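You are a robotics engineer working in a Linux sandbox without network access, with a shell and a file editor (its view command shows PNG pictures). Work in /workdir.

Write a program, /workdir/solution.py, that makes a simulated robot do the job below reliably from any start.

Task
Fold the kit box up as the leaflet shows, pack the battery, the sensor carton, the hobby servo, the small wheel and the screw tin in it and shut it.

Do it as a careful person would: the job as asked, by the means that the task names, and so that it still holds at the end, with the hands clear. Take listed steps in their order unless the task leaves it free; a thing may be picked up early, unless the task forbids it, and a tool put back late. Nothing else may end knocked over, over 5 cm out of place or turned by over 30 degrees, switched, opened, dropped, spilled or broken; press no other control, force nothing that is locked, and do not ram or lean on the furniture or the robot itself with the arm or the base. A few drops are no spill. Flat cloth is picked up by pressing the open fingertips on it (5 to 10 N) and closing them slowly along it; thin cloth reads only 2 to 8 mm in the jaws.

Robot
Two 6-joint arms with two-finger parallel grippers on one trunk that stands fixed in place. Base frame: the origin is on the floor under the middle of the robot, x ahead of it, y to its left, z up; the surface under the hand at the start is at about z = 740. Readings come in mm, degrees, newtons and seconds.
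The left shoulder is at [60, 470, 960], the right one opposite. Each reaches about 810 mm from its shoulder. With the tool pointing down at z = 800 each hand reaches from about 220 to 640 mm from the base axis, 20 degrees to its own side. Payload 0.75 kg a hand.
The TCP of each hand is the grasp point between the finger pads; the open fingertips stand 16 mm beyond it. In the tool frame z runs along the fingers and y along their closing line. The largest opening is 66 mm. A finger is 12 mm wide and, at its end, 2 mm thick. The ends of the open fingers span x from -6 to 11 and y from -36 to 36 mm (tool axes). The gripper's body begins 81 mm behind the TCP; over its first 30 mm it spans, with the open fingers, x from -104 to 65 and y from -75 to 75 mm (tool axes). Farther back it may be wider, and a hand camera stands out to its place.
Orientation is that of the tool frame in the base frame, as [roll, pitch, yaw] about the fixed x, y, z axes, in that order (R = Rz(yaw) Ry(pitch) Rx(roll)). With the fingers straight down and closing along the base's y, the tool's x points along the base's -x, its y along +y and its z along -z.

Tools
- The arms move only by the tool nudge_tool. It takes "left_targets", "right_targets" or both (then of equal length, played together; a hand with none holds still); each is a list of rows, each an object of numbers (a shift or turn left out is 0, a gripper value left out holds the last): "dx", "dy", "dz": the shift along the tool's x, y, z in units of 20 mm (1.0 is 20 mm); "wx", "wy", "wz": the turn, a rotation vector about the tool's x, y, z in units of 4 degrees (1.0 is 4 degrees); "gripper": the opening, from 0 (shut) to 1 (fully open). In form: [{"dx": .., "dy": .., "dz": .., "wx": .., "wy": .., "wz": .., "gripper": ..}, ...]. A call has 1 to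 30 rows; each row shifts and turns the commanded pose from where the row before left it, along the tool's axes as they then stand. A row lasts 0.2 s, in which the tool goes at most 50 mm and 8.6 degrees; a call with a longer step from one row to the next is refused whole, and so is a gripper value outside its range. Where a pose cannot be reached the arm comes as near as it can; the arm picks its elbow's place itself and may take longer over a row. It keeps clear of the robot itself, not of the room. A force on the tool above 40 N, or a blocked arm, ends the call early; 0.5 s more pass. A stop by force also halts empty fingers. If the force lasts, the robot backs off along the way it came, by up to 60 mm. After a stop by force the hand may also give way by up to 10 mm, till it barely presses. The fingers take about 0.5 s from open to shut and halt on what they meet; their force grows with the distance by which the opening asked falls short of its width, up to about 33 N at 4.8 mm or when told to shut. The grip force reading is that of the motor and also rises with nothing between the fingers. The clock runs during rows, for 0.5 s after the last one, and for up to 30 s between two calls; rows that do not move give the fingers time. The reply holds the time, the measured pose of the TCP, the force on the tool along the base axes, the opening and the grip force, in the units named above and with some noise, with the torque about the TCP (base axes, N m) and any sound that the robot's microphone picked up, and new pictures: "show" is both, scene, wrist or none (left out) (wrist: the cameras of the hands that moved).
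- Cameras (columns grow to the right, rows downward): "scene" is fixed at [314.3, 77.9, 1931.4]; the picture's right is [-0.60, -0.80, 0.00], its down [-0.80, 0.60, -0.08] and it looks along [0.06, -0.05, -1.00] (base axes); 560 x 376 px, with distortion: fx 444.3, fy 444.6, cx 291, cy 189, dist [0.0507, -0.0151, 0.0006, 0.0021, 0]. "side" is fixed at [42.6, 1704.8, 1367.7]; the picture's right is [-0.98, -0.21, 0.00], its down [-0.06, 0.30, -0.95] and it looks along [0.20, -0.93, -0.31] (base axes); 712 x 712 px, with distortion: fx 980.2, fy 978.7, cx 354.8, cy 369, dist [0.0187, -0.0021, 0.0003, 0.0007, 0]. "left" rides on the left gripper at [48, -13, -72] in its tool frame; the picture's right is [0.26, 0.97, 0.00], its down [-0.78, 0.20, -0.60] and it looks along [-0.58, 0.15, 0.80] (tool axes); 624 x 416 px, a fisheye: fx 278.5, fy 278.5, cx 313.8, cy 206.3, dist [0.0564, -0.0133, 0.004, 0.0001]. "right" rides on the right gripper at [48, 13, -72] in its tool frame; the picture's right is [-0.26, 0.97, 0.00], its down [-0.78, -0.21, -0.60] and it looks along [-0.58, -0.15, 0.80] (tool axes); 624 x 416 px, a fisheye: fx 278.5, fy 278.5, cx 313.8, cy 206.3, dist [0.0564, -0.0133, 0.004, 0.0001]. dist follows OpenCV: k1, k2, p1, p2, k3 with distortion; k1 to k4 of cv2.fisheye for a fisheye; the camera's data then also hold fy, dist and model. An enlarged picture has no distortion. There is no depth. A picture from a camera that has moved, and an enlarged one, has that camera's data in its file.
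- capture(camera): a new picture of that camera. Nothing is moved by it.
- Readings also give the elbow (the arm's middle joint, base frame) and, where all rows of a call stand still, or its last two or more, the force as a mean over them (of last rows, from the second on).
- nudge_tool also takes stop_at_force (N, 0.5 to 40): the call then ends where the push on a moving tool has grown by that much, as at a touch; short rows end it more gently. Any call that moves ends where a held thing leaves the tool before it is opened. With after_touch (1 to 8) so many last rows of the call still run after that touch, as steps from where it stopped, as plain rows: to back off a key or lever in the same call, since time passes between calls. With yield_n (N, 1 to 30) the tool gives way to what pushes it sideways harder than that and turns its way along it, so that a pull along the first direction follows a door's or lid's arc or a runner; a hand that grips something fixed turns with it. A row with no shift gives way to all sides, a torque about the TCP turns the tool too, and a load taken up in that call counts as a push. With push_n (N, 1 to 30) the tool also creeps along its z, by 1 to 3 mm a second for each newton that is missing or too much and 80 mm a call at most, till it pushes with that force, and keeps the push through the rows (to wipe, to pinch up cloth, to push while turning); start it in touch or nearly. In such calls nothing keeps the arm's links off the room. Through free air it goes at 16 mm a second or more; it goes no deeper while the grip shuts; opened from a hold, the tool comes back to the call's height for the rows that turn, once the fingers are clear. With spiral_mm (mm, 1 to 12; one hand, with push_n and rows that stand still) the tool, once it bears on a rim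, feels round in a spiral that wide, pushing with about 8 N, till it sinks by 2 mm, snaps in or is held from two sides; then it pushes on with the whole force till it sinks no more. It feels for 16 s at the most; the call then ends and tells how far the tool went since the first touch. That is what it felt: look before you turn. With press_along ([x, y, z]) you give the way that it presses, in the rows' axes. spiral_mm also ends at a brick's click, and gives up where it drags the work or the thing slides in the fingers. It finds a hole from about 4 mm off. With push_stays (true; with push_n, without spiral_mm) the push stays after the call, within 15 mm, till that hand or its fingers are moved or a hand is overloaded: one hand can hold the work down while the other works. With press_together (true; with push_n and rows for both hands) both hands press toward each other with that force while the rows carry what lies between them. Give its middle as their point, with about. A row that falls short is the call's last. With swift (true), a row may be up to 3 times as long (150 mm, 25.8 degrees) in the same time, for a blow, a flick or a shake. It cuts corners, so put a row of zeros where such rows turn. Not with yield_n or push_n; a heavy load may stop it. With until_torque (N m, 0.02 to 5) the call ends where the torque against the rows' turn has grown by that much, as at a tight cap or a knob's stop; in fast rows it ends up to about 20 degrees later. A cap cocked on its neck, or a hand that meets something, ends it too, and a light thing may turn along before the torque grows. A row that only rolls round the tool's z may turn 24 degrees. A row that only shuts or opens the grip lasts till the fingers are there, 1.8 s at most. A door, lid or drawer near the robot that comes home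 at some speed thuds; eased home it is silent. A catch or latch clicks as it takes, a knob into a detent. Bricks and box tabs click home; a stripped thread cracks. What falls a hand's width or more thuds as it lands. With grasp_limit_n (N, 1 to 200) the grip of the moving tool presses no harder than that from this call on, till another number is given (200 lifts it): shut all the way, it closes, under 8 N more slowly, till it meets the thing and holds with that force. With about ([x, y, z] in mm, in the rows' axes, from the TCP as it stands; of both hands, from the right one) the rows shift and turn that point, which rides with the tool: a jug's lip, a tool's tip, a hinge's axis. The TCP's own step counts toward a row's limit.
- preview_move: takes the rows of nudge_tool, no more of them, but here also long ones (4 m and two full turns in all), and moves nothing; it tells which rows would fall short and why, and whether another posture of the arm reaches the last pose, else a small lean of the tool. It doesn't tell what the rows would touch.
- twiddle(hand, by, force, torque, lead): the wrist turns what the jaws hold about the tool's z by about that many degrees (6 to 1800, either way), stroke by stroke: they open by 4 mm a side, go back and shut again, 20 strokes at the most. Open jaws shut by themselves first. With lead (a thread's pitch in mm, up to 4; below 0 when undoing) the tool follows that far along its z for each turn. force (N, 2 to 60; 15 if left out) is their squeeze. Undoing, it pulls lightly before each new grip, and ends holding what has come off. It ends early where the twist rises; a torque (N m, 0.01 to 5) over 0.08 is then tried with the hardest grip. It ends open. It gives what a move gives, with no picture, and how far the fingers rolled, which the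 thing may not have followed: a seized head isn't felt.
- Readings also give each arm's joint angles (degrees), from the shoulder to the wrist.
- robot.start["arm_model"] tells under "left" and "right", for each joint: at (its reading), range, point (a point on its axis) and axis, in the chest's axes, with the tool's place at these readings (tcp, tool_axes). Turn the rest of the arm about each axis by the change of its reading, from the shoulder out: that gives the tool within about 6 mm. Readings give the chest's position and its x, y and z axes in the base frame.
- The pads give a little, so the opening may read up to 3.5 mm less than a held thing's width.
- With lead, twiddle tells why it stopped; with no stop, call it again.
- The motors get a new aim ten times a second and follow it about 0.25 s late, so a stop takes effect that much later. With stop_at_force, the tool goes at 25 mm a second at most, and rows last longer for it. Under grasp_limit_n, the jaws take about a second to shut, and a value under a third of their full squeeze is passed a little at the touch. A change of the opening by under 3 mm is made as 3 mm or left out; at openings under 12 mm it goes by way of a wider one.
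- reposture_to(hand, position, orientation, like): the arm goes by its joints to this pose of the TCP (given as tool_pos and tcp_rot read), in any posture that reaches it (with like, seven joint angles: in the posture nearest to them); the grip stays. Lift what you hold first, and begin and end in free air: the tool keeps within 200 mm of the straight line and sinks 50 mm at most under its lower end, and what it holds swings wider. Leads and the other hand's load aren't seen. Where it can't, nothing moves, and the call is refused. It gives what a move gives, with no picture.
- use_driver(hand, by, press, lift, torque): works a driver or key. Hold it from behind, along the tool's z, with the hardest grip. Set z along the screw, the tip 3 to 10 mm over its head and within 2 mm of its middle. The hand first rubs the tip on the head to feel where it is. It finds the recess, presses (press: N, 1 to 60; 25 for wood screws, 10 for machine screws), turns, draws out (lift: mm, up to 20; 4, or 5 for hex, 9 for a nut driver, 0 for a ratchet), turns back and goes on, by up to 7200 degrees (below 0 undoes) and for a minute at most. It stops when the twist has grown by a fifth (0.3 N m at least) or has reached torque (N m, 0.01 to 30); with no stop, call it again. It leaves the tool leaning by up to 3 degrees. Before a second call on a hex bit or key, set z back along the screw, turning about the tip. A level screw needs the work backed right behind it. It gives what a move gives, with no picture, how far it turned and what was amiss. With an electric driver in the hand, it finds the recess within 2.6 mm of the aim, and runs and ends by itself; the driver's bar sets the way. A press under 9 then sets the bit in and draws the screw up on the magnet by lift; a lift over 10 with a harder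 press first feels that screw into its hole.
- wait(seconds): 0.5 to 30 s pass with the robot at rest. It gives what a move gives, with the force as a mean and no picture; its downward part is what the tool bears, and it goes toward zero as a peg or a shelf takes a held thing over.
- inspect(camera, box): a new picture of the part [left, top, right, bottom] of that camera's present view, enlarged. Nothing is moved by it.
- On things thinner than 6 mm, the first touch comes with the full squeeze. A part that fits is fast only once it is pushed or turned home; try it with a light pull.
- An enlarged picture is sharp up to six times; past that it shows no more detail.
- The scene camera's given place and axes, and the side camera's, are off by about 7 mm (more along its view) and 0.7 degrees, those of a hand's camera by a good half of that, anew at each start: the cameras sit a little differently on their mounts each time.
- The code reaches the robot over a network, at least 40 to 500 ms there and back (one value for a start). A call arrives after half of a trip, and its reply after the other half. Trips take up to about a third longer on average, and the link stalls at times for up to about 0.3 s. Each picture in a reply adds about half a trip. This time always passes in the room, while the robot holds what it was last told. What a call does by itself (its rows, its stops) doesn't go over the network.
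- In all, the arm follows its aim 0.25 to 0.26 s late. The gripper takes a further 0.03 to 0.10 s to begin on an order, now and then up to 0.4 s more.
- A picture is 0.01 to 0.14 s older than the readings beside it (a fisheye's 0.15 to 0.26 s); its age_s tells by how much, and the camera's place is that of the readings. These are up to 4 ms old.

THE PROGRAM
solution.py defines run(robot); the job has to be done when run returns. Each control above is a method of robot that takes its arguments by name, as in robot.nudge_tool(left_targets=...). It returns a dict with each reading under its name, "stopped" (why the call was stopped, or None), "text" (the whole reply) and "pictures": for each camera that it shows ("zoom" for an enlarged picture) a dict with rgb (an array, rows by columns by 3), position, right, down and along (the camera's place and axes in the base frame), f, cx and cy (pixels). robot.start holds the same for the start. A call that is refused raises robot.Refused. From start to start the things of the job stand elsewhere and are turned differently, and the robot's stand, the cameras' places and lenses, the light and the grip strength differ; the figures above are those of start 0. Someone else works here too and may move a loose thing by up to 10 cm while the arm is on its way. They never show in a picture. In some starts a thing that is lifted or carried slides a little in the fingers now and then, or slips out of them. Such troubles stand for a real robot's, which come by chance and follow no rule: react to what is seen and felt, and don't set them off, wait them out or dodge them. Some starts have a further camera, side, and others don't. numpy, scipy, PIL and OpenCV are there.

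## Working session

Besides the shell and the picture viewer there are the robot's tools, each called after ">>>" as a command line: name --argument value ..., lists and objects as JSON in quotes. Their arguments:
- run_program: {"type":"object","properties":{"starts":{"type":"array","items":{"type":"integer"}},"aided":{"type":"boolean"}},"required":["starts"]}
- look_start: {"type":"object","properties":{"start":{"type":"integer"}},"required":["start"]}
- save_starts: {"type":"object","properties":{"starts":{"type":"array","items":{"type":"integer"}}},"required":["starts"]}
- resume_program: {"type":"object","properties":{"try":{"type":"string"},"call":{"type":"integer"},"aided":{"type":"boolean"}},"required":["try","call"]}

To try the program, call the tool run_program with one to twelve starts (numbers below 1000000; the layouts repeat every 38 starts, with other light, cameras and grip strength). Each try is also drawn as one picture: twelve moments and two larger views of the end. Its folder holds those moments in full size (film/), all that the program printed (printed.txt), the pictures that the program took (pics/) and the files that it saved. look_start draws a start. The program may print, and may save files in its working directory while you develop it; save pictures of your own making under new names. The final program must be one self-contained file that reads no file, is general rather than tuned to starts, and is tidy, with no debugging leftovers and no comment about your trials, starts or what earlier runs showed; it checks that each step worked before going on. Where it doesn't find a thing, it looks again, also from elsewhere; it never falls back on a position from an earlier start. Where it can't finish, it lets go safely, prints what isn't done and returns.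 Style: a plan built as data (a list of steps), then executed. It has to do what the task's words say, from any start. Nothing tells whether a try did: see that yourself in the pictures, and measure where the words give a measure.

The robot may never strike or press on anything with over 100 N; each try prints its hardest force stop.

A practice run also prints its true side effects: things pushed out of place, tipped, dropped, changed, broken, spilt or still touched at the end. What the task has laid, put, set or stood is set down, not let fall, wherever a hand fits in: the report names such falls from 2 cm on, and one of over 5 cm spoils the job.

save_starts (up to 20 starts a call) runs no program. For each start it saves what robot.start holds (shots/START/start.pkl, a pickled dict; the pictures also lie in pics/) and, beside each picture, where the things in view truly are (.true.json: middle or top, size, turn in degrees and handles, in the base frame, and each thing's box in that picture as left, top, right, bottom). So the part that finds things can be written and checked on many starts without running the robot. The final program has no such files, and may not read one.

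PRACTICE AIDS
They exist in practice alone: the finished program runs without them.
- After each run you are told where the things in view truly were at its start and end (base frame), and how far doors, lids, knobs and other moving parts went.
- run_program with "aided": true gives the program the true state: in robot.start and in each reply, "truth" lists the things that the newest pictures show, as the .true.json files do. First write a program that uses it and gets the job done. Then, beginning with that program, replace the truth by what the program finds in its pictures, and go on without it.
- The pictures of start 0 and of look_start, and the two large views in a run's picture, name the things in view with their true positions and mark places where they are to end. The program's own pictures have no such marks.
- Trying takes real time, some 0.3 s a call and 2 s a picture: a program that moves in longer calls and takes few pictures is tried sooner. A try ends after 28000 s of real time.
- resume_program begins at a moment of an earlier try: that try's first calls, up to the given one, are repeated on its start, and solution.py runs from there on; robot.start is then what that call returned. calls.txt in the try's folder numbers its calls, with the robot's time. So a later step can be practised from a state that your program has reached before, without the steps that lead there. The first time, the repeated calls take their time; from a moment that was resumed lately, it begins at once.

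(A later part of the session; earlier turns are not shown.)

```bash
cd /workdir && cat src/a_geom.py src/b_arm.py
```

```text
import re

import cv2
import numpy as np
from scipy.optimize import least_squares
from scipy.spatial import ConvexHull
from scipy.spatial.transform import Rotation

TABLE = 740.0
X, Y, Z = np.eye(3)


class Failed(Exception):
    """A step did not work and could not be put right."""


def vec(*a):
    return np.array(a, float)


def unit(v):
    v = np.asarray(v, float)
    return v / (np.linalg.norm(v, axis=-1, keepdims=True) + 1e-12)


def rot(w):
    """Rotation matrix of a rotation vector in degrees."""
    return cv2.Rodrigues(np.radians(np.asarray(w, float)))[0]


def rotvec(R):
    return Rotation.from_matrix(R).as_rotvec(degrees=True)


def nearest_rotation(A):
    u, _, v = np.linalg.svd(np.asarray(A, float))
    return u @ v


def sind(a):
    return np.sin(np.radians(a))


def cosd(a):
    return np.cos(np.radians(a))


def wrap(a, period=360.0):
    return (a + period / 2) % period - period / 2


def lattice(*axes):
    """All points with these coordinates."""
    return np.stack(np.meshgrid(*axes, indexing='ij'), -1).reshape(-1, len(axes)).astype(float)


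def aim(fingers, camera):
    """Tool axes with the fingers along one direction and the camera on the side of another."""
    z = unit(fingers)
    x = unit(camera - np.dot(camera, z) * z)
    return np.column_stack([x, np.cross(z, x), z])


# ---------------------------------------------------------------- the arms

JOINTS = [0, 1, 3, 4, 5, 6]
TIP = vec(3.3, 0, 16.5)                        # middle of the shut fingertips, tool axes
OPENING = 66.0
LINK_KG = vec(.8, .35, .4, .12, .65)
SAG = vec(0, .155, .125, .5, .3, 0)            # degrees that a joint gives per N m of weight
BAND = vec(.08, .08, .25, .14, .2, .14)        # degrees that a joint trails its aim ...
BAND_LOAD = vec(0, .09, .055, 0, 0, 0)         # ... and more per N m that it bears
GIVE = vec(.78, .18, .23, .65, .3, 3.)         # degrees per N m of push
WRIST = vec(3.4, 0, 216.2)                     # from the wrist to the fingertips, tool axes
STRETCH = 592.0                                # the wrist's farthest easy distance from the shoulder
FINGER = np.vstack([lattice(np.linspace(-5 - .35 * h, 5 + .3 * h, 2 + h // 14), np.linspace(0, 3 + .42 * h, 2 + h // 30), (-h,))
                    for h in (0, 15, 32, 50)])
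PALM = np.vstack([lattice((-38, 28), range(-75, 76, 25), (-88, -120)), lattice((62,), (-26, 26), (-84, -114)),
                  lattice((-118, -90, -62), (-22, 22), (-108, -132, -156)),
                  lattice((-42, 30), (-30, 30), (-160, -200, -240))])
BERTH = 15.0                                   # what a hand keeps from the furniture where it has a choice


def solid(corners):
    """The planes of the faces of the convex body between some corners and the table."""
    return ConvexHull(np.vstack([corners, corners * (1, 1, 0) + Z * (TABLE - 50)])).equations


def gap(solids, P):
    """About how far points lie outside some solids."""
    return np.min([np.full(P.shape[:-1], 1e3)] + [(P @ faces[:, :3].T + faces[:, 3]).max(-1) for faces in solids], 0)


def room(solids, p, R, opening):
    """How far a hand keeps from some solids."""
    finger = FINGER + Y * opening / 2
    return gap(solids, p + np.vstack([PALM, finger, finger * (1, -1, 1)]) @ R.T).min()


BODY = solid(lattice((-300, 175), (-700, 700), (836,)))      # the part of the robot's trunk that a hand may come near


class Way:
    """A point of a path: fingertip place, tool axes, opening (mm) and push (N)."""

    def __init__(self, p, R, grip=None, push=(0, 0, 0), step=None, dwell=0):
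        self.p, self.R, self.grip, self.push = np.array(p, float), R, grip, np.array(push, float)
        self.step, self.dwell = step, dwell


class Arm:
    """Kinematics of one arm, as the motors read it and as calibrated against the blank."""

    def __init__(self, name, start):
        self.name = name
        self.side = 1 if name == 'left' else -1
        model = start['arm_model'][name]
        chest, axes = np.array(start['chest position']), np.array(start['chest axes']).T
        self.home = np.array(model['at'])[JOINTS]
        self.limits = np.array(model['range'])[JOINTS]
        self.points = np.array(model['point'])[JOINTS] @ axes.T + chest
        self.axes = unit(np.array(model['axis'])[JOINTS] @ axes.T)
        self.tool = axes @ nearest_rotation(np.array(model['tool_axes']).T)
        self.tip0 = axes @ model['tcp'] + chest + self.tool @ TIP
        self.forget()
        self.read(start)
        self.aimed = self.q + self.lead(self.q, np.zeros(6))
        self.trend = np.zeros(6)
        self.push = np.zeros(3)
        self.grip = self.width
        self.goal = self.pose()
        self.furniture = [BODY]

    def forget(self):
        """Drops the calibration."""
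        self.offset, self.droop, self.shift = np.zeros(6), np.zeros(6), np.zeros(3)
        self.mount, self.nudge = np.zeros(6), np.zeros(3)

    def chain(self, q):
        """Fingertip, tool axes, and a point and the direction of each joint's axis."""
        R, t, P, A = np.eye(3), np.zeros(3), np.empty((6, 3)), np.empty((6, 3))
        for i in range(6):
            P[i], A[i] = R @ self.points[i] + t, R @ self.axes[i]
            D = rot(A[i] * (q[i] - self.home[i]))
            R, t = D @ R, D @ (t - P[i]) + P[i]
        return R @ self.tip0 + t, R @ self.tool, P, A

    def weight(self, q):
        """Torque of the arm's own weight on each joint, N m."""
        p, R, P, A = self.chain(q)
        mids = np.vstack([(P[1:5] + P[2:6]) / 2, p + R @ vec(-18, 0, -116)])
        borne = np.triu(np.ones((6, 5)), -1) * LINK_KG * 9.81e-3
        arm = (borne[:, :, None] * (mids[None] - P[:, None])).sum(1)
        return A[:, 1] * arm[:, 0] - A[:, 0] * arm[:, 1]

    def fk(self, q, true=True):
        if not true:
            return self.chain(q)[:2]
        p, R = self.chain(q + self.offset + self.droop * self.weight(q))[:2]
        return p + self.shift + self.nudge, R

    def ik(self, p, R, q, true=True):
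        """Joint angles for a pose, found from q on; None if it is out of reach."""
        q = np.array(q, float)
        for _ in range(25):
            p0, R0 = self.fk(q, true)
            miss = np.r_[p - p0, np.radians(rotvec(R @ R0.T)) * 200]
            if np.abs(miss).max() < .03:
                return q
            tip, _, P, A = self.chain(q)
            J = np.r_[np.cross(A, tip - P).T, A.T * 200]
            step = np.degrees(J.T @ np.linalg.solve(J @ J.T + np.eye(6), miss))
            q += step * min(1, 25 / np.abs(step).max())
        return None

    def lead(self, q, trend, push=np.zeros(3)):
        """How far the aim must lie beyond q to make up for weight, friction and a push."""
        load = self.weight(q)
        tip, _, P, A = self.chain(q)
        torque = np.cross(A, tip - P) @ push / 1000
        return -SAG * load + (BAND + BAND_LOAD * np.abs(load)) * trend + GIVE * torque

    def read(self, reply):
        R = Rotation.from_euler('xyz', reply[self.name + '_tcp_rot'], degrees=True).as_matrix()
        self.reading = np.array(reply[self.name + '_tool_pos'], float), R
        q = np.array(reply[self.name + '_joint angles'])[JOINTS]
        fine = self.ik(self.reading[0] + R @ TIP, R, q, true=False)
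        self.q = fine if fine is not None and np.abs(fine - q).max() < 1.5 else q
        self.width = reply[self.name + '_gripper_width']
        self.force = np.array(reply.get(self.name + '_mean force', reply[self.name + '_force']), float)

    def pose(self):
        return self.fk(self.q)

    def tip(self):
        return self.pose()[0]

    def stations(self, ways, step, berth=-3.):
        """Cuts a path into rows: joint angles, opening and push for each."""
        (p0, R0), q, grip, push = self.pose(), self.q, self.grip, self.push
        out, berth = [], min(berth, room(self.furniture, p0, R0, OPENING) - 3)
        for way in ways:
            turn = rotvec(way.R @ R0.T)
            stride = way.step or step
            n = int(np.ceil(max(np.linalg.norm(way.p - p0) / stride,
                                np.linalg.norm(turn) / min(6.5, stride * .6), 1e-3)))
            grip = grip if way.grip is None else way.grip
            for t in np.arange(1, n + 1) / n:
                p, R = p0 + t * (way.p - p0), rot(turn * t) @ R0
                if room(self.furniture, p, R, grip) < berth:
                    raise Failed('the %s hand has no room on its way to %s' % (self.name, np.round(way.p)))
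                nxt = self.ik(p, R, q)
                if nxt is None or not self.allowed(nxt) or np.abs(nxt - q).max() > 30:
                    raise Failed('the %s arm cannot reach %s' % (self.name, np.round(way.p)))
                q = nxt
                out.append((q, grip, push + t * (way.push - push)))
            out += [out[-1]] * way.dwell
            p0, R0, push = way.p, way.R, way.push
        return out

    def fits(self, ways, berth=-3.):
        try:
            return bool(self.stations(ways, 25, berth))
        except Failed:
            return False

    def easy(self, p, R):
        """Whether a pose is well within reach."""
        wrist = p - R @ WRIST - self.points[1]
        far = np.linalg.norm(wrist)
        return far < STRETCH and np.degrees(np.arccos(wrist[2] / far) - np.arccos(far / 606)) < 75

    def eased(self, way):
        """The way itself, or with the hand leaning: toward the shoulder if it is far, off the trunk if it is near."""
        axis = Y if way.p[0] < 330 and self.easy(way.p, way.R) else np.cross(Z, self.inward(way.p))
        for angle in range(0, 50, 3):
            R = rot(axis * angle) @ way.R
            if self.easy(way.p, R) and room([BODY], way.p, R, way.grip or 0) > 12:
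                break
        return Way(way.p, R, way.grip, way.push, way.step, way.dwell)

    def inward(self, p):
        """The level direction from a place to the shoulder."""
        return unit(vec(*self.points[1, :2] - p[:2], 0))

    def span(self, p):
        return np.linalg.norm(p[..., :2] - self.points[1, :2], axis=-1)

    def heading(self, p, R):
        """The compass angle of the hand's camera, counted on from the shoulder's side as the wrist turns."""
        inward = np.degrees(np.arctan2(*(p - self.points[1])[1::-1])) + 180
        return inward + wrap(np.degrees(np.arctan2(R[1, 0], R[0, 0])) - inward)

    def route(self, way, height):
        """Ways up, across at a height above the table and down to a way, as the wrist and the furniture allow."""
        p, R = self.pose()
        top = max(TABLE + height, min(p[2], way.p[2]))
        up = [Way(p + Z, R, step=.5)] if self.push.any() else []
        up += [self.eased(Way(vec(*p[:2], top), R))] if p[2] < top - 8 else []
        down = [self.eased(Way(vec(*way.p[:2], top), way.R, way.grip))] if way.p[2] < top - 8 else []
        ends, middle = [vec(min(x, 400), y, top) for x, y, _ in (p, way.p)], vec(*(p + way.p)[:2] / 2, top)
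        turning, back = (self.eased(Way(a, aim(-Z, self.points[1] - a))) for a in (middle, np.mean(ends, 0)))
        leave, enter = self.eased(Way(ends[0], R)), self.eased(Way(ends[1], way.R, way.grip))
        for berth in (min(BERTH, room(self.furniture, way.p, way.R, OPENING) - 3), -3):
            for via in ([], [turning], [leave, enter], [leave, back, enter]):
                if self.fits(up + via + down + [way], berth):
                    return up + via + down + [way]
        return up + down + [way]

    def allowed(self, q):
        return bool(np.all(q > self.limits[:, 0] + 3) and np.all(q < self.limits[:, 1] - 3))

    def row_to(self, aimed, grip):
        """The row that takes the commanded pose to these joint angles, or as far as a row goes."""
        (p0, R0), (p1, R1) = self.fk(self.aimed, False), self.fk(aimed, False)
        shift, turn = R0.T @ (p1 - R1 @ TIP - p0 + R0 @ TIP), rotvec(R0.T @ R1)
        over = max(np.linalg.norm(shift) / 49, np.linalg.norm(turn) / 8.4)
        if over > 1:
            return self.row_to(self.aimed + (aimed - self.aimed) * .95 / over, grip)
        self.aimed, self.grip = aimed, grip
        values = np.r_[shift / 20, turn / 4, np.clip(grip / OPENING, 0, 1)]
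        return dict(zip(('dx', 'dy', 'dz', 'wx', 'wy', 'wz', 'gripper'), map(float, values)))


class Hands:
    """Moves the two arms along paths of their true fingertips."""

    def __init__(self, robot):
        self.robot = robot
        self.left, self.right = Arm('left', robot.start), Arm('right', robot.start)
        self.arms = self.left, self.right
        self.reply, self.clicks = robot.start, 0

    def call(self, tool, **args):
        reply = getattr(self.robot, tool)(**args)
        if 'left_tool_pos' in reply:
            self.reply = reply
            self.clicks += str(reply.get('heard')).count('click')
            for arm in self.arms:
                arm.read(reply)
        return reply

    def play(self, tracks, laden=False, **options):
        """Plays lists of stations. Card that slips from the fingers ends a call, but not the path."""
        n, first = max(map(len, tracks.values())), 0
        while first < n:
            rows = {}
            for arm, track in tracks.items():
                rows[arm.name + '_targets'], last = [], arm.q if not first else track[min(first, len(track)) - 1][0]
                for i in range(first, min(n, first + 30)):
                    q, grip, arm.push = track[min(i, len(track) - 1)]
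                    arm.trend, last = np.clip(arm.trend + (q - last) / .1, -1, 1), q
                    rows[arm.name + '_targets'].append(arm.row_to(q + arm.lead(q, arm.trend, arm.push), grip))
            extra = {k: v for k, v in options.items() if k != 'show' or first + 30 >= n}
            reply = self.call('nudge_tool', **rows, **extra)
            stop = reply['stopped'] or any('out of reach' in key for key in reply) and 'a hand fell short of its way'
            if stop:
                for arm in tracks:
                    arm.trend, arm.push = np.zeros(6), np.zeros(3)
                    arm.aimed = arm.q + arm.lead(arm.q, arm.trend)
                slip = re.search(r'row (\d+).*left the tool', stop)
                if laden or not slip:
                    raise Failed(stop)
            first += max(1, int(slip[1]) - 1) if stop else 30

    def move(self, paths, step=35, brace=None, **options):
        """paths: for each arm a Way or a list of them; step: mm a row; brace: a hand that pushes against them."""
        paths = {arm: ways if isinstance(ways, list) else [ways] for arm, ways in paths.items()}
        tracks = {arm: arm.stations(ways, step) for arm, ways in paths.items()}
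        if brace:
            track, = tracks.values()
            tracks[brace] = [(brace.q, brace.grip, vec(*-.6 * push[:2], brace.push[2])) for _, _, push in track]
        for arm, ways in paths.items():
            arm.goal = ways[-1].p, ways[-1].R
        self.play(tracks, **options)

    def swing(self, arm, p, R, like):
        """Goes by the joints to a pose in the posture near 'like'; the commanded pose is then exactly known."""
        q = arm.ik(p, R, like)
        if q is None or not arm.allowed(q):
            raise Failed('the %s arm cannot reach %s' % (arm.name, np.round(p)))
        arm.trend, arm.push = np.sign(q - arm.q), np.zeros(3)
        aimed = q + arm.lead(q, arm.trend)
        tip, axes = arm.fk(aimed, False)
        self.call('reposture_to', hand=arm.name, position=list(map(float, tip - axes @ TIP)),
                  orientation=list(map(float, Rotation.from_matrix(axes).as_euler('xyz', degrees=True))),
                  like=list(map(float, np.insert(aimed, 2, 0))))
        arm.aimed, arm.goal = aimed, (np.array(p, float), R)
```

```bash
cd /workdir && cat src/g_paths.py
```

```text
# ---------------------------------------------------------------- paths that fold card
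# A crease keeps about 0.6 of the angle at which it was held, so each is bent well past its goal.

LID = LID_END - END - WALL
HIGH = 55.0                                    # height of the folded walls
KEEPS = .6


def polar(r, angle):
    return r * vec(cosd(angle), sind(angle))


def lean(box, toward, angle, camera):
    """Tool axes of a hand that leans toward one side of the box with its camera on another."""
    return box.R @ aim(-Z * cosd(angle) - vec(*toward, 0) * sind(angle), vec(*camera, 0))


def finger_reach(R, sign, toward, height=None):
    """How far a finger stands out from its tip's inner edge in a direction: at the tip, or at a height over it."""
    edges = np.array([(x, sign * y, 0) for x in (4.9, -4.9) for y in (0, 2.5)]) @ R.T
    if height is not None:
        slopes = np.array([(x, sign * y, -1) for x in (.21, -.35) for y in (.09, .42)]) @ R.T
        edges = edges + slopes * ((height - edges[:, 2]) / slopes[:, 2])[:, None]
    return (edges @ toward).max()


def touching(p, R, force=0, **options):
    """The way at which the lowest corner of the shut fingertips lies on a level face at p."""
    return Way(p + R[:, 0] * 4.85 * np.clip(R[2, 0] / .2, -1, 1), R, 0, -Z * force, **options)


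def moment(length, angle, rest=0):
    """What a crease of this length takes to bend, N mm."""
    return length * max(1.05, .67 + .0065 * angle) * np.clip((angle - rest) / (10 + .7 * rest), 0, 1)


class Cut:
    """The upright plane across a crease that lies on the table; u points outward, the fingers close along it."""

    def __init__(self, box, at, out, camera, pitch=0):
        self.origin, self.u, self.camera = box.point(*at, 0), box.R @ vec(*out, 0), box.R @ vec(*camera, 0)
        self.upright = aim(-Z * cosd(pitch) - self.camera * sind(pitch), self.camera)
        self.corner = 4.85 * np.tan(np.radians(pitch))

    def v(self, u, z):
        return self.u * u + Z * z

    def R(self, tilt):
        return rot(np.cross(Z, self.u) * tilt) @ self.upright

    def way(self, u, z, tilt, half, push=(0, 0), **options):
        """The hand leans outward by tilt; the point (u, z) lies outward of the fingertips' middle by half."""
        R = self.R(tilt)
        p = self.origin + self.v(u - half * cosd(tilt), z + half * sind(tilt)) - R[:, 2] * self.corner
        return Way(p, R, push=self.v(*push), **options)

    def finger(self, arm, side):
        """Where the outer (1) or the inner (-1) fingertip is, as (u, z)."""
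        p, R = arm.pose()
        p = p + R[:, 1] * np.sign(R[:, 1] @ self.u) * side * arm.width / 2 + R[:, 2] * self.corner - self.origin
        return vec(p @ self.u, p[2])

    def bent(self, arm):
        """The angle of a panel that lies against the outer finger."""
        u, z = self.finger(arm, 1) + (1.5, -CARD / 2)
        return np.degrees(np.arctan2(z, u) + np.arcsin(CARD / 2 / np.hypot(u, z)))


def pinch_ways(cut, width, rest, turn, landed=8.5):
    """One fingertip pins the card inside the crease, the other grips the panel's cut edge and swings it up."""
    inside, rise, wide = 8.5, width * sind(rest), min(OPENING, width + 15)

    def at(z, tilt, opening, force=0, pull=0, **options):
        return cut.way(-inside, z + 2.5 * sind(max(tilt, 0)), -tilt, -opening / 2, (-pull, -force), **options)

    def span(tilt):
        return landed * cosd(tilt) + np.sqrt(width ** 2 - (rise + landed * sind(tilt)) ** 2)

    land = [at(12 + rise, -2, wide, grip=wide), at(5, -2, wide, step=4), at(CARD, -2, wide, 24, step=1)]
    swing = [at(CARD, -2, span(0), 29, 4, grip=span(0) - 13, step=3, dwell=4), at(CARD, 4, span(4) - 1, 29, 4, step=4),
             at(CARD, turn, span(turn) - 3, 27, 6, step=7, dwell=5), at(CARD, turn, span(turn) - 3, 12, 3, dwell=1),
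             at(CARD + 2, turn * .8, wide, grip=wide, step=5), at(10, turn / 2, wide, step=8), at(45, 0, wide)]
    return land, swing


def bend_ways(cut, width, length, rest, most, press):
    """The outer finger pushes a raised panel over by its edge, then by its face; and the way back."""
    def way(q, push=(0, 0), **options):
        return cut.way(*q, 4, OPENING / 2, push, **options)

    def at(angle, depth, share=1., down=0., extra=0., **options):
        under, M = vec(0, CARD / 2) + polar(CARD / 2, angle - 90), moment(length, angle, rest)
        if angle <= 90:
            inward = max(M / width, np.interp(angle, (35, 60), (6, 0)))
            q = under + polar(width, angle) - (0, depth)
            push = vec(-inward, max(0, M / width - inward * sind(angle)) * cosd(angle) - down)
        else:
            q = under + polar(width - depth, angle)
            push = (polar(1, angle + 90) - polar(min(.5, (angle - 90) / 100), angle)) * M / (width - depth)
        return way(q, push * share + polar(extra, angle + 90), **options)

    depth = min(14, width * sind(rest) - 1)
    u, z = polar(width, min(rest, 90)) - (0, depth)
    bend = [way((u + 7, z + depth + 15), grip=OPENING), way((u + 7, z + 3), step=10), way((u + 6, z), step=3),
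            at(rest, depth, step=2.5, dwell=1)]
    for angle in np.linspace(rest, most, int((most - rest) / 7) + 2)[1:]:
        bend.append(at(angle, np.interp(angle, (55, 90), (depth, 14)),
                       down=np.interp(angle, (45, 65), (0, 4 * (depth < 13))), step=8))
    if press:
        bend.append(at(most + 1, 14, extra=press, step=.25))
    end = KEEPS * most
    back = [at(angle, 14, .8 * (angle - end) / (most - end), step=12) for angle in np.linspace(most, end, 7)[1:]]
    u = max(0, width * cosd(end)) + 10
    return bend, back + [way((u, width - 14), step=10), way((u, width + 25))]


def square_ways(cut):
    """The outer finger nudges a wall that leans outward upright."""
    def at(u, z, force=0, **options):
        return cut.way(u, z, 4, OPENING / 2, (-force, 0), **options)
    return [at(18, 72, grip=OPENING), at(18, 38, step=12), at(-2, 38, 3, step=4, dwell=4), at(10, 38, step=4), at(12, 75)]


def ear_ways(box, side, end, rest, most=148, r=44., height=14.):
    """One finger sweeps a side wall's ear inward, low down; and the way back."""
    R = Cut(box, (0, 0), (side, 0), (0, end), 20).R(6)
    sign = np.sign(R[:, 1] @ box.R[:, 0] * side)

    def finger(p, opening, **options):
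        return Way(p - R[:, 1] * sign * opening / 2, R, opening, **options)

    def at(angle, opening, share, off=0., **options):
        ahead = box.R @ vec(-side * cosd(angle), -end * sind(angle), 0)
        reach = max(finger_reach(R, sign, ahead), finger_reach(R, sign, ahead, 50 - height))
        p = box.point(side * (SIDE - r * sind(angle)), end * (EAR + r * cosd(angle)), height)
        push = ahead * share * moment(47, angle + 45) / r
        return finger(p - ahead * (reach + CARD / 2 + off), opening, push=push, **options)

    outside = box.point(side * (SIDE + 54), end * (EAR + np.interp(rest, (-62, -45), (2, 30))), height)
    bend = [finger(outside + Z * 65, OPENING), finger(outside, OPENING),
            finger(box.point(side * (SIDE + 25), end * (EAR + 34), height), OPENING, step=10)]
    bend += [at(a, np.interp(a, (10, 70), (OPENING, 30)), 1, step=9) for a in np.linspace(0, most, 14)]
    last = KEEPS * most - 5
    back = [at(a, 30, .9 * (a - last) / (most - last), step=14) for a in np.linspace(most, last, 5)[1:]]
    clear = at(last, 30, 0, 8)
    return bend, back + [clear, Way(clear.p + Z * 60, R)]


def inner_point(front, over, r, off=0.):
    """A point on the inner wall's outer face, r from its crease; over: the sum of the two upper creases."""
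    return (vec(0, CARD / 2) + polar(WALL, front) + polar(6.7, front + over / 2) + polar(r, front + over)
            + polar(CARD / 2 + off, front + over - 90))


def raise_ways(cut, rise):
    """The outer finger pushes front wall and inner wall up together by the raised far edge."""
    def at(u, z, push=(0, 0), tilt=4, **options):
        return cut.way(u, z, tilt, OPENING / 2, push, **options)

    length, depth = 109., min(12, rise - .5)
    ways = [at(length + 8, rise + 35, grip=OPENING), at(length + 8, rise - depth + 3, step=10),
            at(length + 7, rise - depth, step=3), at(length, rise - depth, (-6, 0), step=2.5, dwell=2)]
    for angle in np.linspace(np.degrees(rise / length), 60, 8)[1:]:
        inward = np.interp(angle, (20, 50), (6, 3))
        push = -inward, (2 - inward * sind(angle)) / cosd(angle) - 2 * (angle > 35)
        q = polar(length, angle) - (0, np.interp(angle, (35, 60), (depth, 12)))
        ways.append(at(*q, push, step=5 if angle < 15 else 8))
    for front, over, tilt in ((70, 10, 6), (85, 15, 10), (88, 25, 14), (88, 40, 18)):
        past = front + over > 90
        r = 50 - 14 * past
        q = inner_point(front, over, r) - (0, 14 * (not past))
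        ways.append(at(*q, polar(230 / (r + 6 + WALL * cosd(over)), front + over + 90), tilt, step=10))
    ways[-1].dwell = 8
    return ways + [at(10, 85, tilt=10, step=14), at(50, 85, step=14), at(80, 80, step=14), at(80, 130)]


def roll_ways(cut, front, over, r=38.):
    """The inner finger rolls the inner wall over the ears while the outer one backs the front wall."""
    def at(front, over, tilt, force, opening=None, off=0., **options):
        angle = front + over
        q = inner_point(front, over, r, off) if angle > 90 else inner_point(front, over, 50.1, off) - (0, 50.1 - r)
        q = q + (2.3, -1) if angle < 155 else q
        opening = opening or (2 - q[0]) / cosd(tilt)
        return cut.way(*q, tilt, -opening / 2, polar(force, angle + 90), grip=opening, **options)

    def behind(front, force=0, off=0., **options):
        q = polar(38, front) + polar(CARD / 2 + off, front - 90) + (0, CARD / 2)
        return cut.way(*q, 45, OPENING / 2, polar(force, front + 90), grip=OPENING, **options)

    if over < 55:
        first = at(front, over, 24, 0, OPENING, 9)
        ways = [Way(first.p + Z * 40, first.R, OPENING), first, at(front, over, 24, 1, OPENING, step=4)]
        ways += [at(a, b, 24, force, opening, step=step, dwell=2 * (b in (55, 92))) for a, b, force, opening, step in (
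            (68, over + 8, 2.5, OPENING, 10), (82, 35, 3.5, OPENING, 10), (88, 55, 6, OPENING, 8),
            (88, 75, 8, OPENING, 7), (88, 92, 10, 60, 7), (89, 110, 10, None, 5)) if a >= front and b > over]
    else:
        first = behind(front, 0, 6, step=10)
        ways = [Way(first.p + cut.v(45, 45), first.R, OPENING), first, behind(65, 3, step=5), behind(78, 5, step=5),
                behind(88, 6, step=5, dwell=2), at(89, 92, 30, 3, step=7), at(89, 110, 22, 5, step=5)]
    return ways + [at(90, 135, 16, 8, step=5, dwell=2), at(90, 155, 8, 4, step=5), at(90, 170, 0, 0, step=4, dwell=1)]


def clamp_way(cut, tilt, z, lift=0):
    """The fingers shut on the double wall; leaning outward, they draw the inner wall up."""
    return cut.way(-3.3, z, tilt, 0, (0, lift), grip=0, step=4, dwell=5)


def lid_point(back, lid, r, off=0.):
    """A point (y, z) on the lid's middle plane, r from its crease and off toward its inner side."""
    return vec(END, CARD / 2) + polar(WALL, back) + polar(r, back + lid) + polar(off, back + lid + 90)


def loosen_ways(box, near, most=56):
    """The lid is lifted by its flap and put back, after which its edge stands clear of the table."""
    cut = Cut(box, (0, 0), (0, 1), (near, 0))

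    def at(angle, **options):
        q = lid_point(angle / 2, angle / 2, LID) + polar(22, 90 + angle / 4)
        return cut.way(*q, -angle / 4, 0, **options)

    grasp = [Way(at(0).p + Z * 60, at(0).R, 54), at(0, step=10), at(0, grip=0, dwell=6)]
    lift = [at(angle, step=14) for angle in np.linspace(0, most, 6)[1:]]
    free = at(most * KEEPS, grip=60, dwell=2)
    return grasp, lift, [at(most * KEEPS, step=14), free, Way(free.p + box.R @ vec(0, 10, 70), at(0).R, step=14)]


def lid_ways(box, near, rest):
    """One finger pushes the lid up by its edge, then over by its face, while the other backs the back wall."""
    R = Cut(box, (0, 0), (0, 1), (near, 0)).R(30)
    rear = np.sign(R[:, 1] @ box.R[:, 1])

    def at(back, lid, r, opening, push=(0, 0), off=0., **options):
        ahead = box.R @ vec(0, *polar(1, max(back + lid, 85) + 90))
        if back + lid > 85:
            p = box.point(0, *lid_point(back, lid, r, -CARD / 2)) - ahead * (finger_reach(R, -rear, ahead) + off)
        else:
            p = box.point(0, *lid_point(back, lid, LID + 1, -CARD / 2)) - Z * (LID - r)
            p = p - ahead * (finger_reach(R, -rear, ahead, LID - r) + off)
        if lid > 60:
            opening = min(opening, (END + 2.5 - box.local(p)[1]) / cosd(30))
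        return Way(p + R[:, 1] * rear * opening / 2, R, opening, box.R @ vec(0, *push), **options)

    start = sum(rest)
    if start < 60:
        r = LID - min(25, lid_point(*rest, LID)[1] - 9)
        first = at(*rest, r, 0, off=32)
        over = [Way(first.p + Z * 90, R, 0), first, at(*rest, r, 0, off=16, step=6),
                at(*rest, r, 0, (-3, 0), off=5, step=3, dwell=2)]
        for angle in np.linspace(start, 90, 13)[1:]:
            push = np.interp(angle, (30, 60), (-3, -1.5)), np.interp(angle, (10, 30), (.7, 0))
            over.append(at(angle * .8, angle * .2, np.interp(angle, (60, 90), (r, 130)),
                           np.interp(angle, (40, 80), (0, OPENING)), push, max(0, 6 - angle / 4),
                           step=8 if angle < 20 else 16))
    else:
        first = at(*rest, 120, OPENING, off=30)
        over = [Way(first.p + box.R @ vec(0, 30, 50), R, OPENING), first, at(*rest, 110, OPENING, (-1, 0), step=8)]
    over += [at(82, 20, 90, OPENING, (-2, 0), step=14), at(88, 24, 52, OPENING, (-3, -1), step=12),
             at(90, 32, 52, OPENING, (-4.5, -1), step=5, dwell=3)]
    down = [at(90, lid, r, OPENING, polar(3.8, 180 + lid) - (1, 0), step=4) for lid, r in ((45, 54), (58, 56), (71, 57))]
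    return over + down[:2], down[2]


def tuck_ways(box, near, flap, lid=71, r=26.):
    """The shut fingers bend the flap in under the half-shut lid and lead it behind the front wall."""
    R = Cut(box, (0, 0), (0, -1), (near, 0)).R(27)
    inner = np.sign(R[:, 1] @ box.R[:, 1])

    def at(lid, flap, force=0., down=0., off=0., **options):
        angle = 90 + lid + flap
        ahead = box.R @ vec(0, *polar(1, angle + 90))
        p = box.point(0, *(lid_point(90, lid, LID) + polar(r, angle) + polar(CARD / 2 + off, angle - 90)))
        return Way(p - ahead * finger_reach(R, inner, ahead), R, 0, box.R @ vec(0, force, -down), **options)

    last = 183 - lid
    ways = [at(lid, flap, off=30), at(lid, flap, step=6)]
    ways += [at(lid, a, np.interp(a, (flap, last), (2, 12)), step=4) for a in np.linspace(flap, last, 5)[1:]]
    ways[-1].dwell = 4
    return ways + [at(a, 183 - a, 12, 1, step=5) for a in (76, 80.5)]


def rake_ways(p, to, R):
    """The shut fingertips press on the top of a thing; and draw it along, the hand coming upright as it goes."""
    along, upright = unit(to - p), aim(-Z, R[:, 0])
    turn = rotvec(upright @ R.T)
    land = [touching(p + along * 20 + Z * 45, R), touching(p + Z * 20, R, step=10), touching(p + Z * 6, R, step=6),
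            touching(p, R, 9, step=1.5, dwell=1)]
    drag = [touching(p + (to - p) * t, rot(turn * t) @ R, 9, step=10) for t in (.04, .35, .7, 1)]
    for way in drag:
        way.push = way.push + 4 * along
    return land, drag + [touching(to + Z * 2, upright, step=1), touching(to + Z * 45, upright, step=12)]
```

```bash
cd /workdir && cat src/d_box.py src/e_track.py
```

```text
# ---------------------------------------------------------------- the kit box
# Box axes: origin on the table under the floor's middle, y toward the lid, z up.

CARD = 2.8
SIDE, END, EAR, WALL = 91.6, 96.6, 93.2, 53.0
ROLL, LID_END, WING = 156.3, 332.4, 87.0


def mirrored(half):
    return np.array(list(half) + [(-x, y) for x, y in half[::-1]], float)


def make_panels():
    """name: (parent, point on the crease, direction away from it, outline when flat)."""
    panels = {
        'floor': (None, None, None, mirrored([(SIDE, -END), (SIDE, END)])),
        'front': ('floor', (0, -END), (0, -1), mirrored([(92.3, -END - WALL), (92.3, -101.7), (90.8, -END)])),
        'top': ('front', (0, -END - WALL), (0, -1), mirrored([(87.9, -ROLL), (88.3, -END - WALL)])),
        'inner': ('top', (0, -ROLL), (0, -1), mirrored(
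            [(33, -206.4), (35.7, -209.4), (65.7, -209.4), (68.5, -206.4), (84.9, -206.4), (87.9, -ROLL)])),
        'back': ('floor', (0, END), (0, 1), mirrored([(90.8, END), (90.8, END + WALL)])),
        'lid': ('back', (0, END + WALL), (0, 1), mirrored([(WING, END + WALL), (WING, LID_END)])),
        'flap': ('lid', (0, LID_END), (0, 1), mirrored([(81.6, LID_END), (69.7, 375.8)]))}
    ear = np.array([(94.5, EAR), (141.6, EAR), (141.6, 132), (131.5, 152.4), (94.5, 152.4)])
    wall = np.array([(SIDE, -EAR), (143.3, -EAR), (143.3, EAR), (SIDE, EAR)])
    wing = np.array([(WING, 155.8), (95, 157.6), (103, 162.8), (113, 173.4), (122.3, 187.5), (131, 204.8),
                     (131.4, 307.4), (WING, 325)])
    for s in (1, -1):
        panels['side', s] = 'floor', (s * SIDE, 0), (s, 0), (wall * (s, 1))[::s]
        panels['front ear', s] = ('side', s), (0, -EAR), (0, -1), (ear * (s, -1))[::-s]
        panels['back ear', s] = ('side', s), (0, EAR), (0, 1), (ear * (s, 1))[::s]
        panels['wing', s] = 'lid', (s * WING, 0), (s, 0), (wing * (s, 1))[::s]
    return panels


PANELS = make_panels()
SLOTS = [np.array([(x - 18.5, -92), (x - 18.5, -87.2), (x + 18.5, -87.2), (x + 18.5, -92)]) for x in (50.1, -50.1)]


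def in_outline(outline, xy):
    """Which of the points lie inside a polygon."""
    a, b = outline[:, None], np.roll(outline, -1, 0)[:, None]
    spans = (a[..., 1] > xy[:, 1]) != (b[..., 1] > xy[:, 1])
    at = a[..., 0] + (xy[:, 1] - a[..., 1]) * (b[..., 0] - a[..., 0]) / (b[..., 1] - a[..., 1] + 1e-9)
    return (spans & (xy[:, 0] < at)).sum(0) % 2 == 1


def edge_points(outline, step=5.0):
    """Points along an outline with their outward directions."""
    P, N = [], []
    for a, b in zip(outline, np.roll(outline, -1, 0)):
        length = np.linalg.norm(b - a)
        if length > 9:
            t = (b - a) / length
            for s in np.linspace(3, length - 3, max(1, int(length / step))):
                P.append(a + s * t)
                N.append((t[1], -t[0]))
    return np.array(P), np.array(N)


def blank_rim():
    """Points on the upper rim of the flat blank where the table shows beside it."""
    P, N = map(np.vstack, zip(*[edge_points(o) for o in [p[3] for p in PANELS.values()] + SLOTS]))
    free = ~np.any([in_outline(p[3], P + 4 * N) for p in PANELS.values()], 0)
    free |= np.any([in_outline(o, P + N) for o in SLOTS], 0)
    return np.c_[P, np.full(len(P), CARD)][free], np.c_[N, np.zeros(len(N))][free]


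RIM, RIM_OUT = blank_rim()


class Box:
    """Where the box lies and how far each crease is folded."""

    def __init__(self, x, y, yaw):
        self.at = vec(x, y, yaw)
        self.fold = {name: 0.0 for name in PANELS}
        self.loose = []                        # creases that are being worked on, and may stand at any angle

    @property
    def R(self):
        return rot(Z * self.at[2])

    @property
    def origin(self):
        return vec(self.at[0], self.at[1], TABLE)

    def point(self, *p):
        return np.asarray(p[0] if len(p) == 1 else p, float) @ self.R.T + self.origin

    def local(self, P):
        return (P - self.origin) @ self.R

    def moved(self, at):
        other = Box(*at)
        other.fold, other.loose = dict(self.fold), self.loose
        return other

    def outlines(self):
        """Each panel's corners as they now stand, in box axes."""
        return [np.c_[panel[3], np.full(len(panel[3]), CARD / 2)] @ R.T + t
                for panel, (R, t) in zip(PANELS.values(), self.frames().values())]

    def frames(self):
        """For each panel the turn and shift from its flat place to its folded one, in box axes."""
        out = {}
        for name, (parent, crease, away, _) in PANELS.items():
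            if parent is None:
                out[name] = np.eye(3), np.zeros(3)
                continue
            R, t = out[parent]
            D, pivot = rot(vec(away[1], -away[0], 0) * self.fold[name]), vec(*crease, CARD / 2)
            out[name] = R @ D, R @ (pivot - D @ pivot) + t
        return out


def find_box(view, box, yaws, cell=4.0):
    """Puts the box where its shape best matches what is white in a picture from above; returns the match (0 to 1)."""
    xs, ys = np.arange(-150, 1000, cell), np.arange(-700, 700, cell)
    grid = np.stack(np.broadcast_arrays(xs[:, None], ys[None], TABLE + CARD), -1)
    uv = view.project(grid)
    rgb, blue = view.sample(view.rgb, uv), view.sample(view.blueness, uv)
    on_top = (grid[..., 0] > 230) & (grid[..., 0] < 700) & (np.abs(grid[..., 1]) < 550) & (rgb.max(2) > 25)
    split = np.mean(np.percentile(blue[on_top], [12, 75]))
    table = (blue > split) & (rgb[..., 2] > rgb[..., 1])
    near = cv2.blur(rgb[..., 2] * table, (61, 61)) / (cv2.blur(table.astype(np.float32), (61, 61)) + 1e-3)
    white = ~table & (rgb.min(2) > .6 * rgb.max(2)) & (rgb.max(2) > near)
    shown = (white.astype(np.float32) - table).astype(np.float32)
    half, best = int(330 / cell), (-np.inf,)
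    for yaw in yaws:
        R, shape = rot(Z * yaw)[:2, :2], np.zeros((2 * half + 1,) * 2, np.uint8)
        for outline in box.outlines():
            corners = ((outline[:, :2] - (0, 83)) @ R.T / cell + half)[:, ::-1]
            cv2.fillPoly(shape, [np.round(corners * 16).astype(np.int32)], 1, shift=4)
        ring = cv2.dilate(shape, np.ones((9, 9), np.uint8)) - shape
        core = cv2.erode(shape, np.ones((9, 9), np.uint8))
        pattern = shape - .8 * core - ring.astype(np.float32)
        score = cv2.matchTemplate(shown, pattern.astype(np.float32), cv2.TM_CCORR) / np.abs(pattern).sum()
        i, j = np.unravel_index(score.argmax(), score.shape)
        if score[i, j] > best[0]:
            best = score[i, j], vec(xs[i + half], ys[j + half]) - R @ (0, 83), yaw
    box.at = vec(*best[1], best[2])
    return best[0]


class Sight:
    """A camera's place in box axes as found from edge points, and how sure it is."""

    def __init__(self, view, box, P, u, n):
        self.view, self.count = view, len(P)
        self.p, self.R = box.local(view.p), box.R.T @ view.R

        def edge(x):
            return ((view.lens((P - self.p - x[:3]) @ (rot(x[3:]) @ self.R)) - u) * n).sum(1)

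        J = np.column_stack([edge(e * .01) - edge(e * 0) for e in np.eye(6)]) / .01
        doubt = np.linalg.inv(J.T @ J + 1e-3 * np.eye(6)) + np.diag([.7 ** 2] * 3 + [.2 ** 2] * 3)
        self.weights = np.linalg.cholesky(np.linalg.inv(doubt)).T

    def miss(self, box):
        self.view.place()
        return np.r_[box.local(self.view.p) - self.p, rotvec(box.R.T @ self.view.R @ self.R.T)]


def fit_view(view, box, reaches, spread):
    """Moves a view until the flat blank's rim lies on the picture's; returns the edge points found."""
    P, N = box.point(RIM), RIM_OUT @ box.R.T
    p0, R0, x = view.p, view.R, np.zeros(6)
    pivot = p0 if view.arm is None else view.arm.fk(view.q)[0]

    def put(x):
        view.p, view.R = pivot + rot(x[3:]) @ (p0 - pivot) + x[:3], rot(x[3:]) @ R0

    def misses(x):
        put(x)
        edge = ((view.project(P[good]) - u[good]) * n[good]).sum(1)
        return np.r_[edge / max(.4, reach / 5), x[:3] / spread[0], x[3:] / spread[1]]

    for reach in reaches:
        guess, n = view.across(P, np.cross(N, Z), N)
        good, u = card_edges(view, guess, n, reach)
        x = least_squares(misses, x, loss='cauchy', x_scale=[1, 1, 1, .3, .3, .3]).x
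        put(x)
    good &= np.abs(((view.project(P) - u) * n).sum(1)) < .8
    return Sight(view, box, RIM[good], u[good], n[good])


def calibrate(box, sights):
    """Fits the arms' joint offsets and the blank's place to what the hands' cameras saw of it."""
    arms = list({sight.view.arm: None for sight in sights})
    at0, mounts = box.at.copy(), [arm.mount.copy() for arm in arms]
    spread = np.r_[[1.2, 1.2, 1.2, 2.5, 2.5, 2.5], [.1, .25, .5, .5], [1.5] * 3, [.7] * 3, [.3] * 3]

    def misses(x):
        box.at = at0 + x[:3]
        for arm, mount, y in zip(arms, mounts, x[3:].reshape(-1, 19)):
            arm.offset, arm.droop, arm.shift, arm.mount = y[:6], np.r_[0, y[6:10], 0], y[10:13], mount + y[13:]
        return np.concatenate([x / np.r_[30, 30, 2, np.tile(spread, len(arms))]]
                              + [sight.weights @ sight.miss(box) for sight in sights])

    fit = least_squares(misses, np.zeros(3 + 19 * len(arms)), loss='soft_l1', f_scale=2, max_nfev=15)
    return np.sqrt(np.mean(misses(fit.x)[len(fit.x):] ** 2))


def panel_rims():
    """Points along every panel's outline, flat: panel's number, place, outward direction, whether it is a cut."""
    index, P, N = [], [], []
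    for i, (name, panel) in enumerate(PANELS.items()):
        for outline in [panel[3]] + (SLOTS if name == 'floor' else []):
            p, n = edge_points(outline)
            index, P, N = index + [i] * len(p), P + list(p), N + list(n)
    P, N = np.array(P), np.array(N)
    cut = ~np.any([in_outline(p[3], P + .5 * N) for p in PANELS.values()], 0)
    cut |= np.any([in_outline(o, P + .5 * N) for o in SLOTS], 0)
    return np.array(index), np.c_[P, np.full(len(P), CARD / 2)], np.c_[N, np.zeros(len(N))], cut


RIM_PANEL, RIM_AT, RIM_AWAY, RIM_CUT = panel_rims()


def placed(box):
    """Turn and shift of every panel in the base frame."""
    R, t = map(np.array, zip(*box.frames().values()))
    return box.R @ R, box.point(t)


def first_hit(frames, eye, rays):
    """How far each ray goes before it meets card, and how squarely that face looks up."""
    best, up = np.full(len(rays), np.inf), np.zeros(len(rays))
    for R, t, panel in zip(*frames, PANELS.values()):
        o, d = (eye - t) @ R, rays @ R
        with np.errstate(divide='ignore', invalid='ignore'):
            far = np.nan_to_num((CARD / 2 - o[2]) / d[:, 2], posinf=-1, neginf=-1)
        hit = (far > 0) & (far < best) & in_outline(panel[3], o[:2] + d[:, :2] * far[:, None])
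        best[hit], up[hit] = far[hit], R[2, 2] * np.sign(o[2] - CARD / 2)
    return best, up


def visible_rims(view, box, among=None):
    """The rim points that should show: numbers, flat places, pixels, normals, the colour that falls there, and
    how many pixels farther out the table should show (0 if it should not)."""
    frames = placed(box)
    k = np.arange(len(RIM_AT)) if among is None else np.flatnonzero(among[RIM_PANEL])
    R, t = frames[0][RIM_PANEL[k]], frames[1][RIM_PANEL[k]]
    mid, away = np.einsum('nij,nj->ni', R, RIM_AT[k]) + t, np.einsum('nij,nj->ni', R, RIM_AWAY[k])
    facing = (unit(view.p - mid) * R[:, :, 2]).sum(1)
    half = np.sign(facing)[:, None] * CARD / 2
    u, n = view.across(mid + half * R[:, :, 2], np.cross(away, R[:, :, 2]), away)
    keep = view.inside(u) & (np.abs(facing) > .12) & (unit(mid - view.p) @ view.R[:, 2] > .2)
    if not keep.any():
        return None
    k, R, mid, facing, half, u, n = (a[keep] for a in (k, R, mid, facing, half, u, n))
    far, lit = np.linalg.norm(mid - view.p, axis=1), R[:, 2, 2] * np.sign(facing) > .5
    cut_face = (((view.project(mid - half * R[:, :, 2]) - u) * n).sum(1) * RIM_CUT[k]).clip(0)
    clear = first_hit(frames, view.p, view.rays(u - 3 * n))[0] > far - 3 - 2 / np.abs(facing) - far * .015
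    behind, up = first_hit(frames, view.p, view.rays(u + (2.5 + cut_face)[:, None] * n))
    table = np.isinf(behind)
    shows = table | np.where(lit, cut_face > 1.2, RIM_CUT[k] & (up > .8))
    good = clear & shows & (view.sample(view.hidden, u) < .5)
    if not good.any():
        return None
    outer = ~lit & (cut_face > 0)
    flat = RIM_AT[k] + np.where(outer[:, None], -half, half) * Z
    void = table & (view.sample(view.void, u) > .5)
    colour = np.select([lit[:, None], void[:, None], table[:, None]], [X, Y, X - Z], -X)
    blue = np.where(table & ~void, np.where(outer, 0, cut_face) + 3.5, 0)
    return [a[good] for a in (k, flat, u + (outer * cut_face)[:, None] * n, n, colour, blue)]


def colour_edges(view, u, n, colour, reach):
    """Looks across each point for the nearest strong fall of its colour."""
    s = np.arange(-reach - 3, reach + 3.1, .5)
    uv = u[:, None] + s[None, :, None] * n[:, None]
    rgb, hidden = view.sample(view.rgb, uv), view.sample(view.hidden, uv)
    signal, level = (rgb * colour[:, None]).sum(2), (rgb[..., 0] + rgb[..., 2]) / 2
    i, k = np.arange(6, len(s) - 6), np.arange(len(u))
    before, step, after = (signal[:, i - 2 + d] - signal[:, i + 2 + d] for d in (-1, 0, 1))
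    share = step / (level[:, i] + 15)
    good = (share > .11) & (step >= before) & (step >= after) & (hidden[:, i] < .5) & view.inside(uv[:, i])
    score = np.where(good, np.log(share.clip(.01, .3)) - np.abs(s[i]) / reach, -9)
    j = score.argmax(1)
    a, b, c = before[k, j], step[k, j], after[k, j]
    off = s[i[j]] + .25 * (c - a) / np.maximum(2 * b - a - c, 1e-3)
    return score[k, j] > -9, u + off[:, None] * n


def carried_by(name):
    """Which panels turn with this crease."""
    def hangs(panel):
        return panel == name or panel != 'floor' and hangs(PANELS[panel][0])
    return np.array([hangs(panel) for panel in PANELS])


def rim_score(view, u, n, colour, blue):
    """Counts the rim points that a picture shows, less half of those that it does not."""
    met, at = colour_edges(view, u, n, colour, 3.5)
    outside = view.sample(view.blueness, at + blue[:, None] * n)
    met &= (blue == 0) | (outside > .15 * (view.table_hue[1] - view.table_hue[0]))
    return 1.5 * met.sum() - .5 * len(met)


def scan(box, view, folds):
    """Folds the box in that of these ways which the picture bears out best; returns its score."""
    scores, among = [], np.any([carried_by(name) for name in folds[0]], 0)
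    for fold in folds:
        box.fold.update(fold)
        rims = visible_rims(view, box, among)
        scores.append(rim_score(view, *rims[2:]) if rims else 0)
    box.fold.update(folds[np.argmax(scores)])
    return max(scores)


def settle(misses, x, spread):
    """One step of a fit that is not led astray by wild misses, and that expects x to be 0 give or take spread."""
    r, step = misses(x), np.zeros(len(x))
    J = np.column_stack([misses(x + d) - r for d in .01 * np.eye(len(x))]) / .01
    for _ in range(12):
        weighted = J.T / (1 + (r + J @ step) ** 2)
        step = -np.linalg.solve(weighted @ J + np.diag(spread ** -2.), weighted @ r + x / spread ** 2)
    return x + step


def track(box, view, creases=(), reaches=(24, 14, 8, 4, 2.5)):
    """Fits the box's place and these creases to a picture; returns the share of rim met, across and along the box."""
    sure = ~np.any([carried_by(name) & (name not in creases) for name in (None, *box.loose)], 0)
    at0, fold0, p0, R0 = box.at.copy(), [box.fold[c] for c in creases], view.p, view.R
    spread = np.r_[20, 20, 5, .5, .5, .5, .2, .2, .2, np.full(len(creases), 20)]
    x = np.zeros(len(spread))

    def edges(x):
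        box.at, view.p, view.R = at0 + x[:3], p0 + x[3:6], rot(x[6:9]) @ R0
        box.fold.update(zip(creases, fold0 + x[9:]))
        R, t = (a[RIM_PANEL[k]] for a in placed(box))
        return ((view.project(np.einsum('nij,nj->ni', R, flat) + t) - u) * n).sum(1)

    for reach in reaches:
        rims = visible_rims(view, box, sure)
        if not rims:
            return np.zeros(2)
        k, flat, guess, n, colour, _ = rims
        good, u = colour_edges(view, guess, n, colour, reach)
        for _ in range(2):
            x = settle(lambda x: edges(x)[good] / max(.7, reach / 5), x, spread / 3)
        met = good & (np.abs(edges(x)) < 2)
    across = np.abs(RIM_AWAY[k, 0]) > .7
    return vec(*[(met[kind].sum() + 3) / (kind.sum() + 6) for kind in (across, ~across)])


def locate(expected, view, creases=(), folds=None):
    """Tracks the box from where it should be, and from round about if it is not plainly there.

    Returns the box, the share of its rim that was met, and the score of the best of the folds."""
    eye, tried = (view.p, view.R), []

    def start_from(at, handicap):
        box, score = expected.moved(at), 0
        view.p, view.R = eye
        shares = track(box, view, creases)
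        if folds:
            score = scan(box, view, folds)
            shares = track(box, view, creases, (6, 4, 2.5))
        tried.append((shares.sum() - handicap, box, shares.min(), score))
        return max(tried, key=lambda t: t[0])[1:]

    box, share, score = start_from(expected.at, 0)
    if share < .65 or np.linalg.norm((box.at - expected.at) * (1, 1, 5)) > 12:
        for shift in (X, -X, Y, -Y):
            box, share, score = start_from(expected.at + 24 * shift, .08)
        at, pivot = box.at, view.on_level(view.c, TABLE)[0, :2]
        for turn in (4, -4, 8, -8):
            box, share, score = start_from(vec(*pivot + rot(Z * turn)[:2, :2] @ (at[:2] - pivot), at[2] + turn), .08)
    return box, share, score
```

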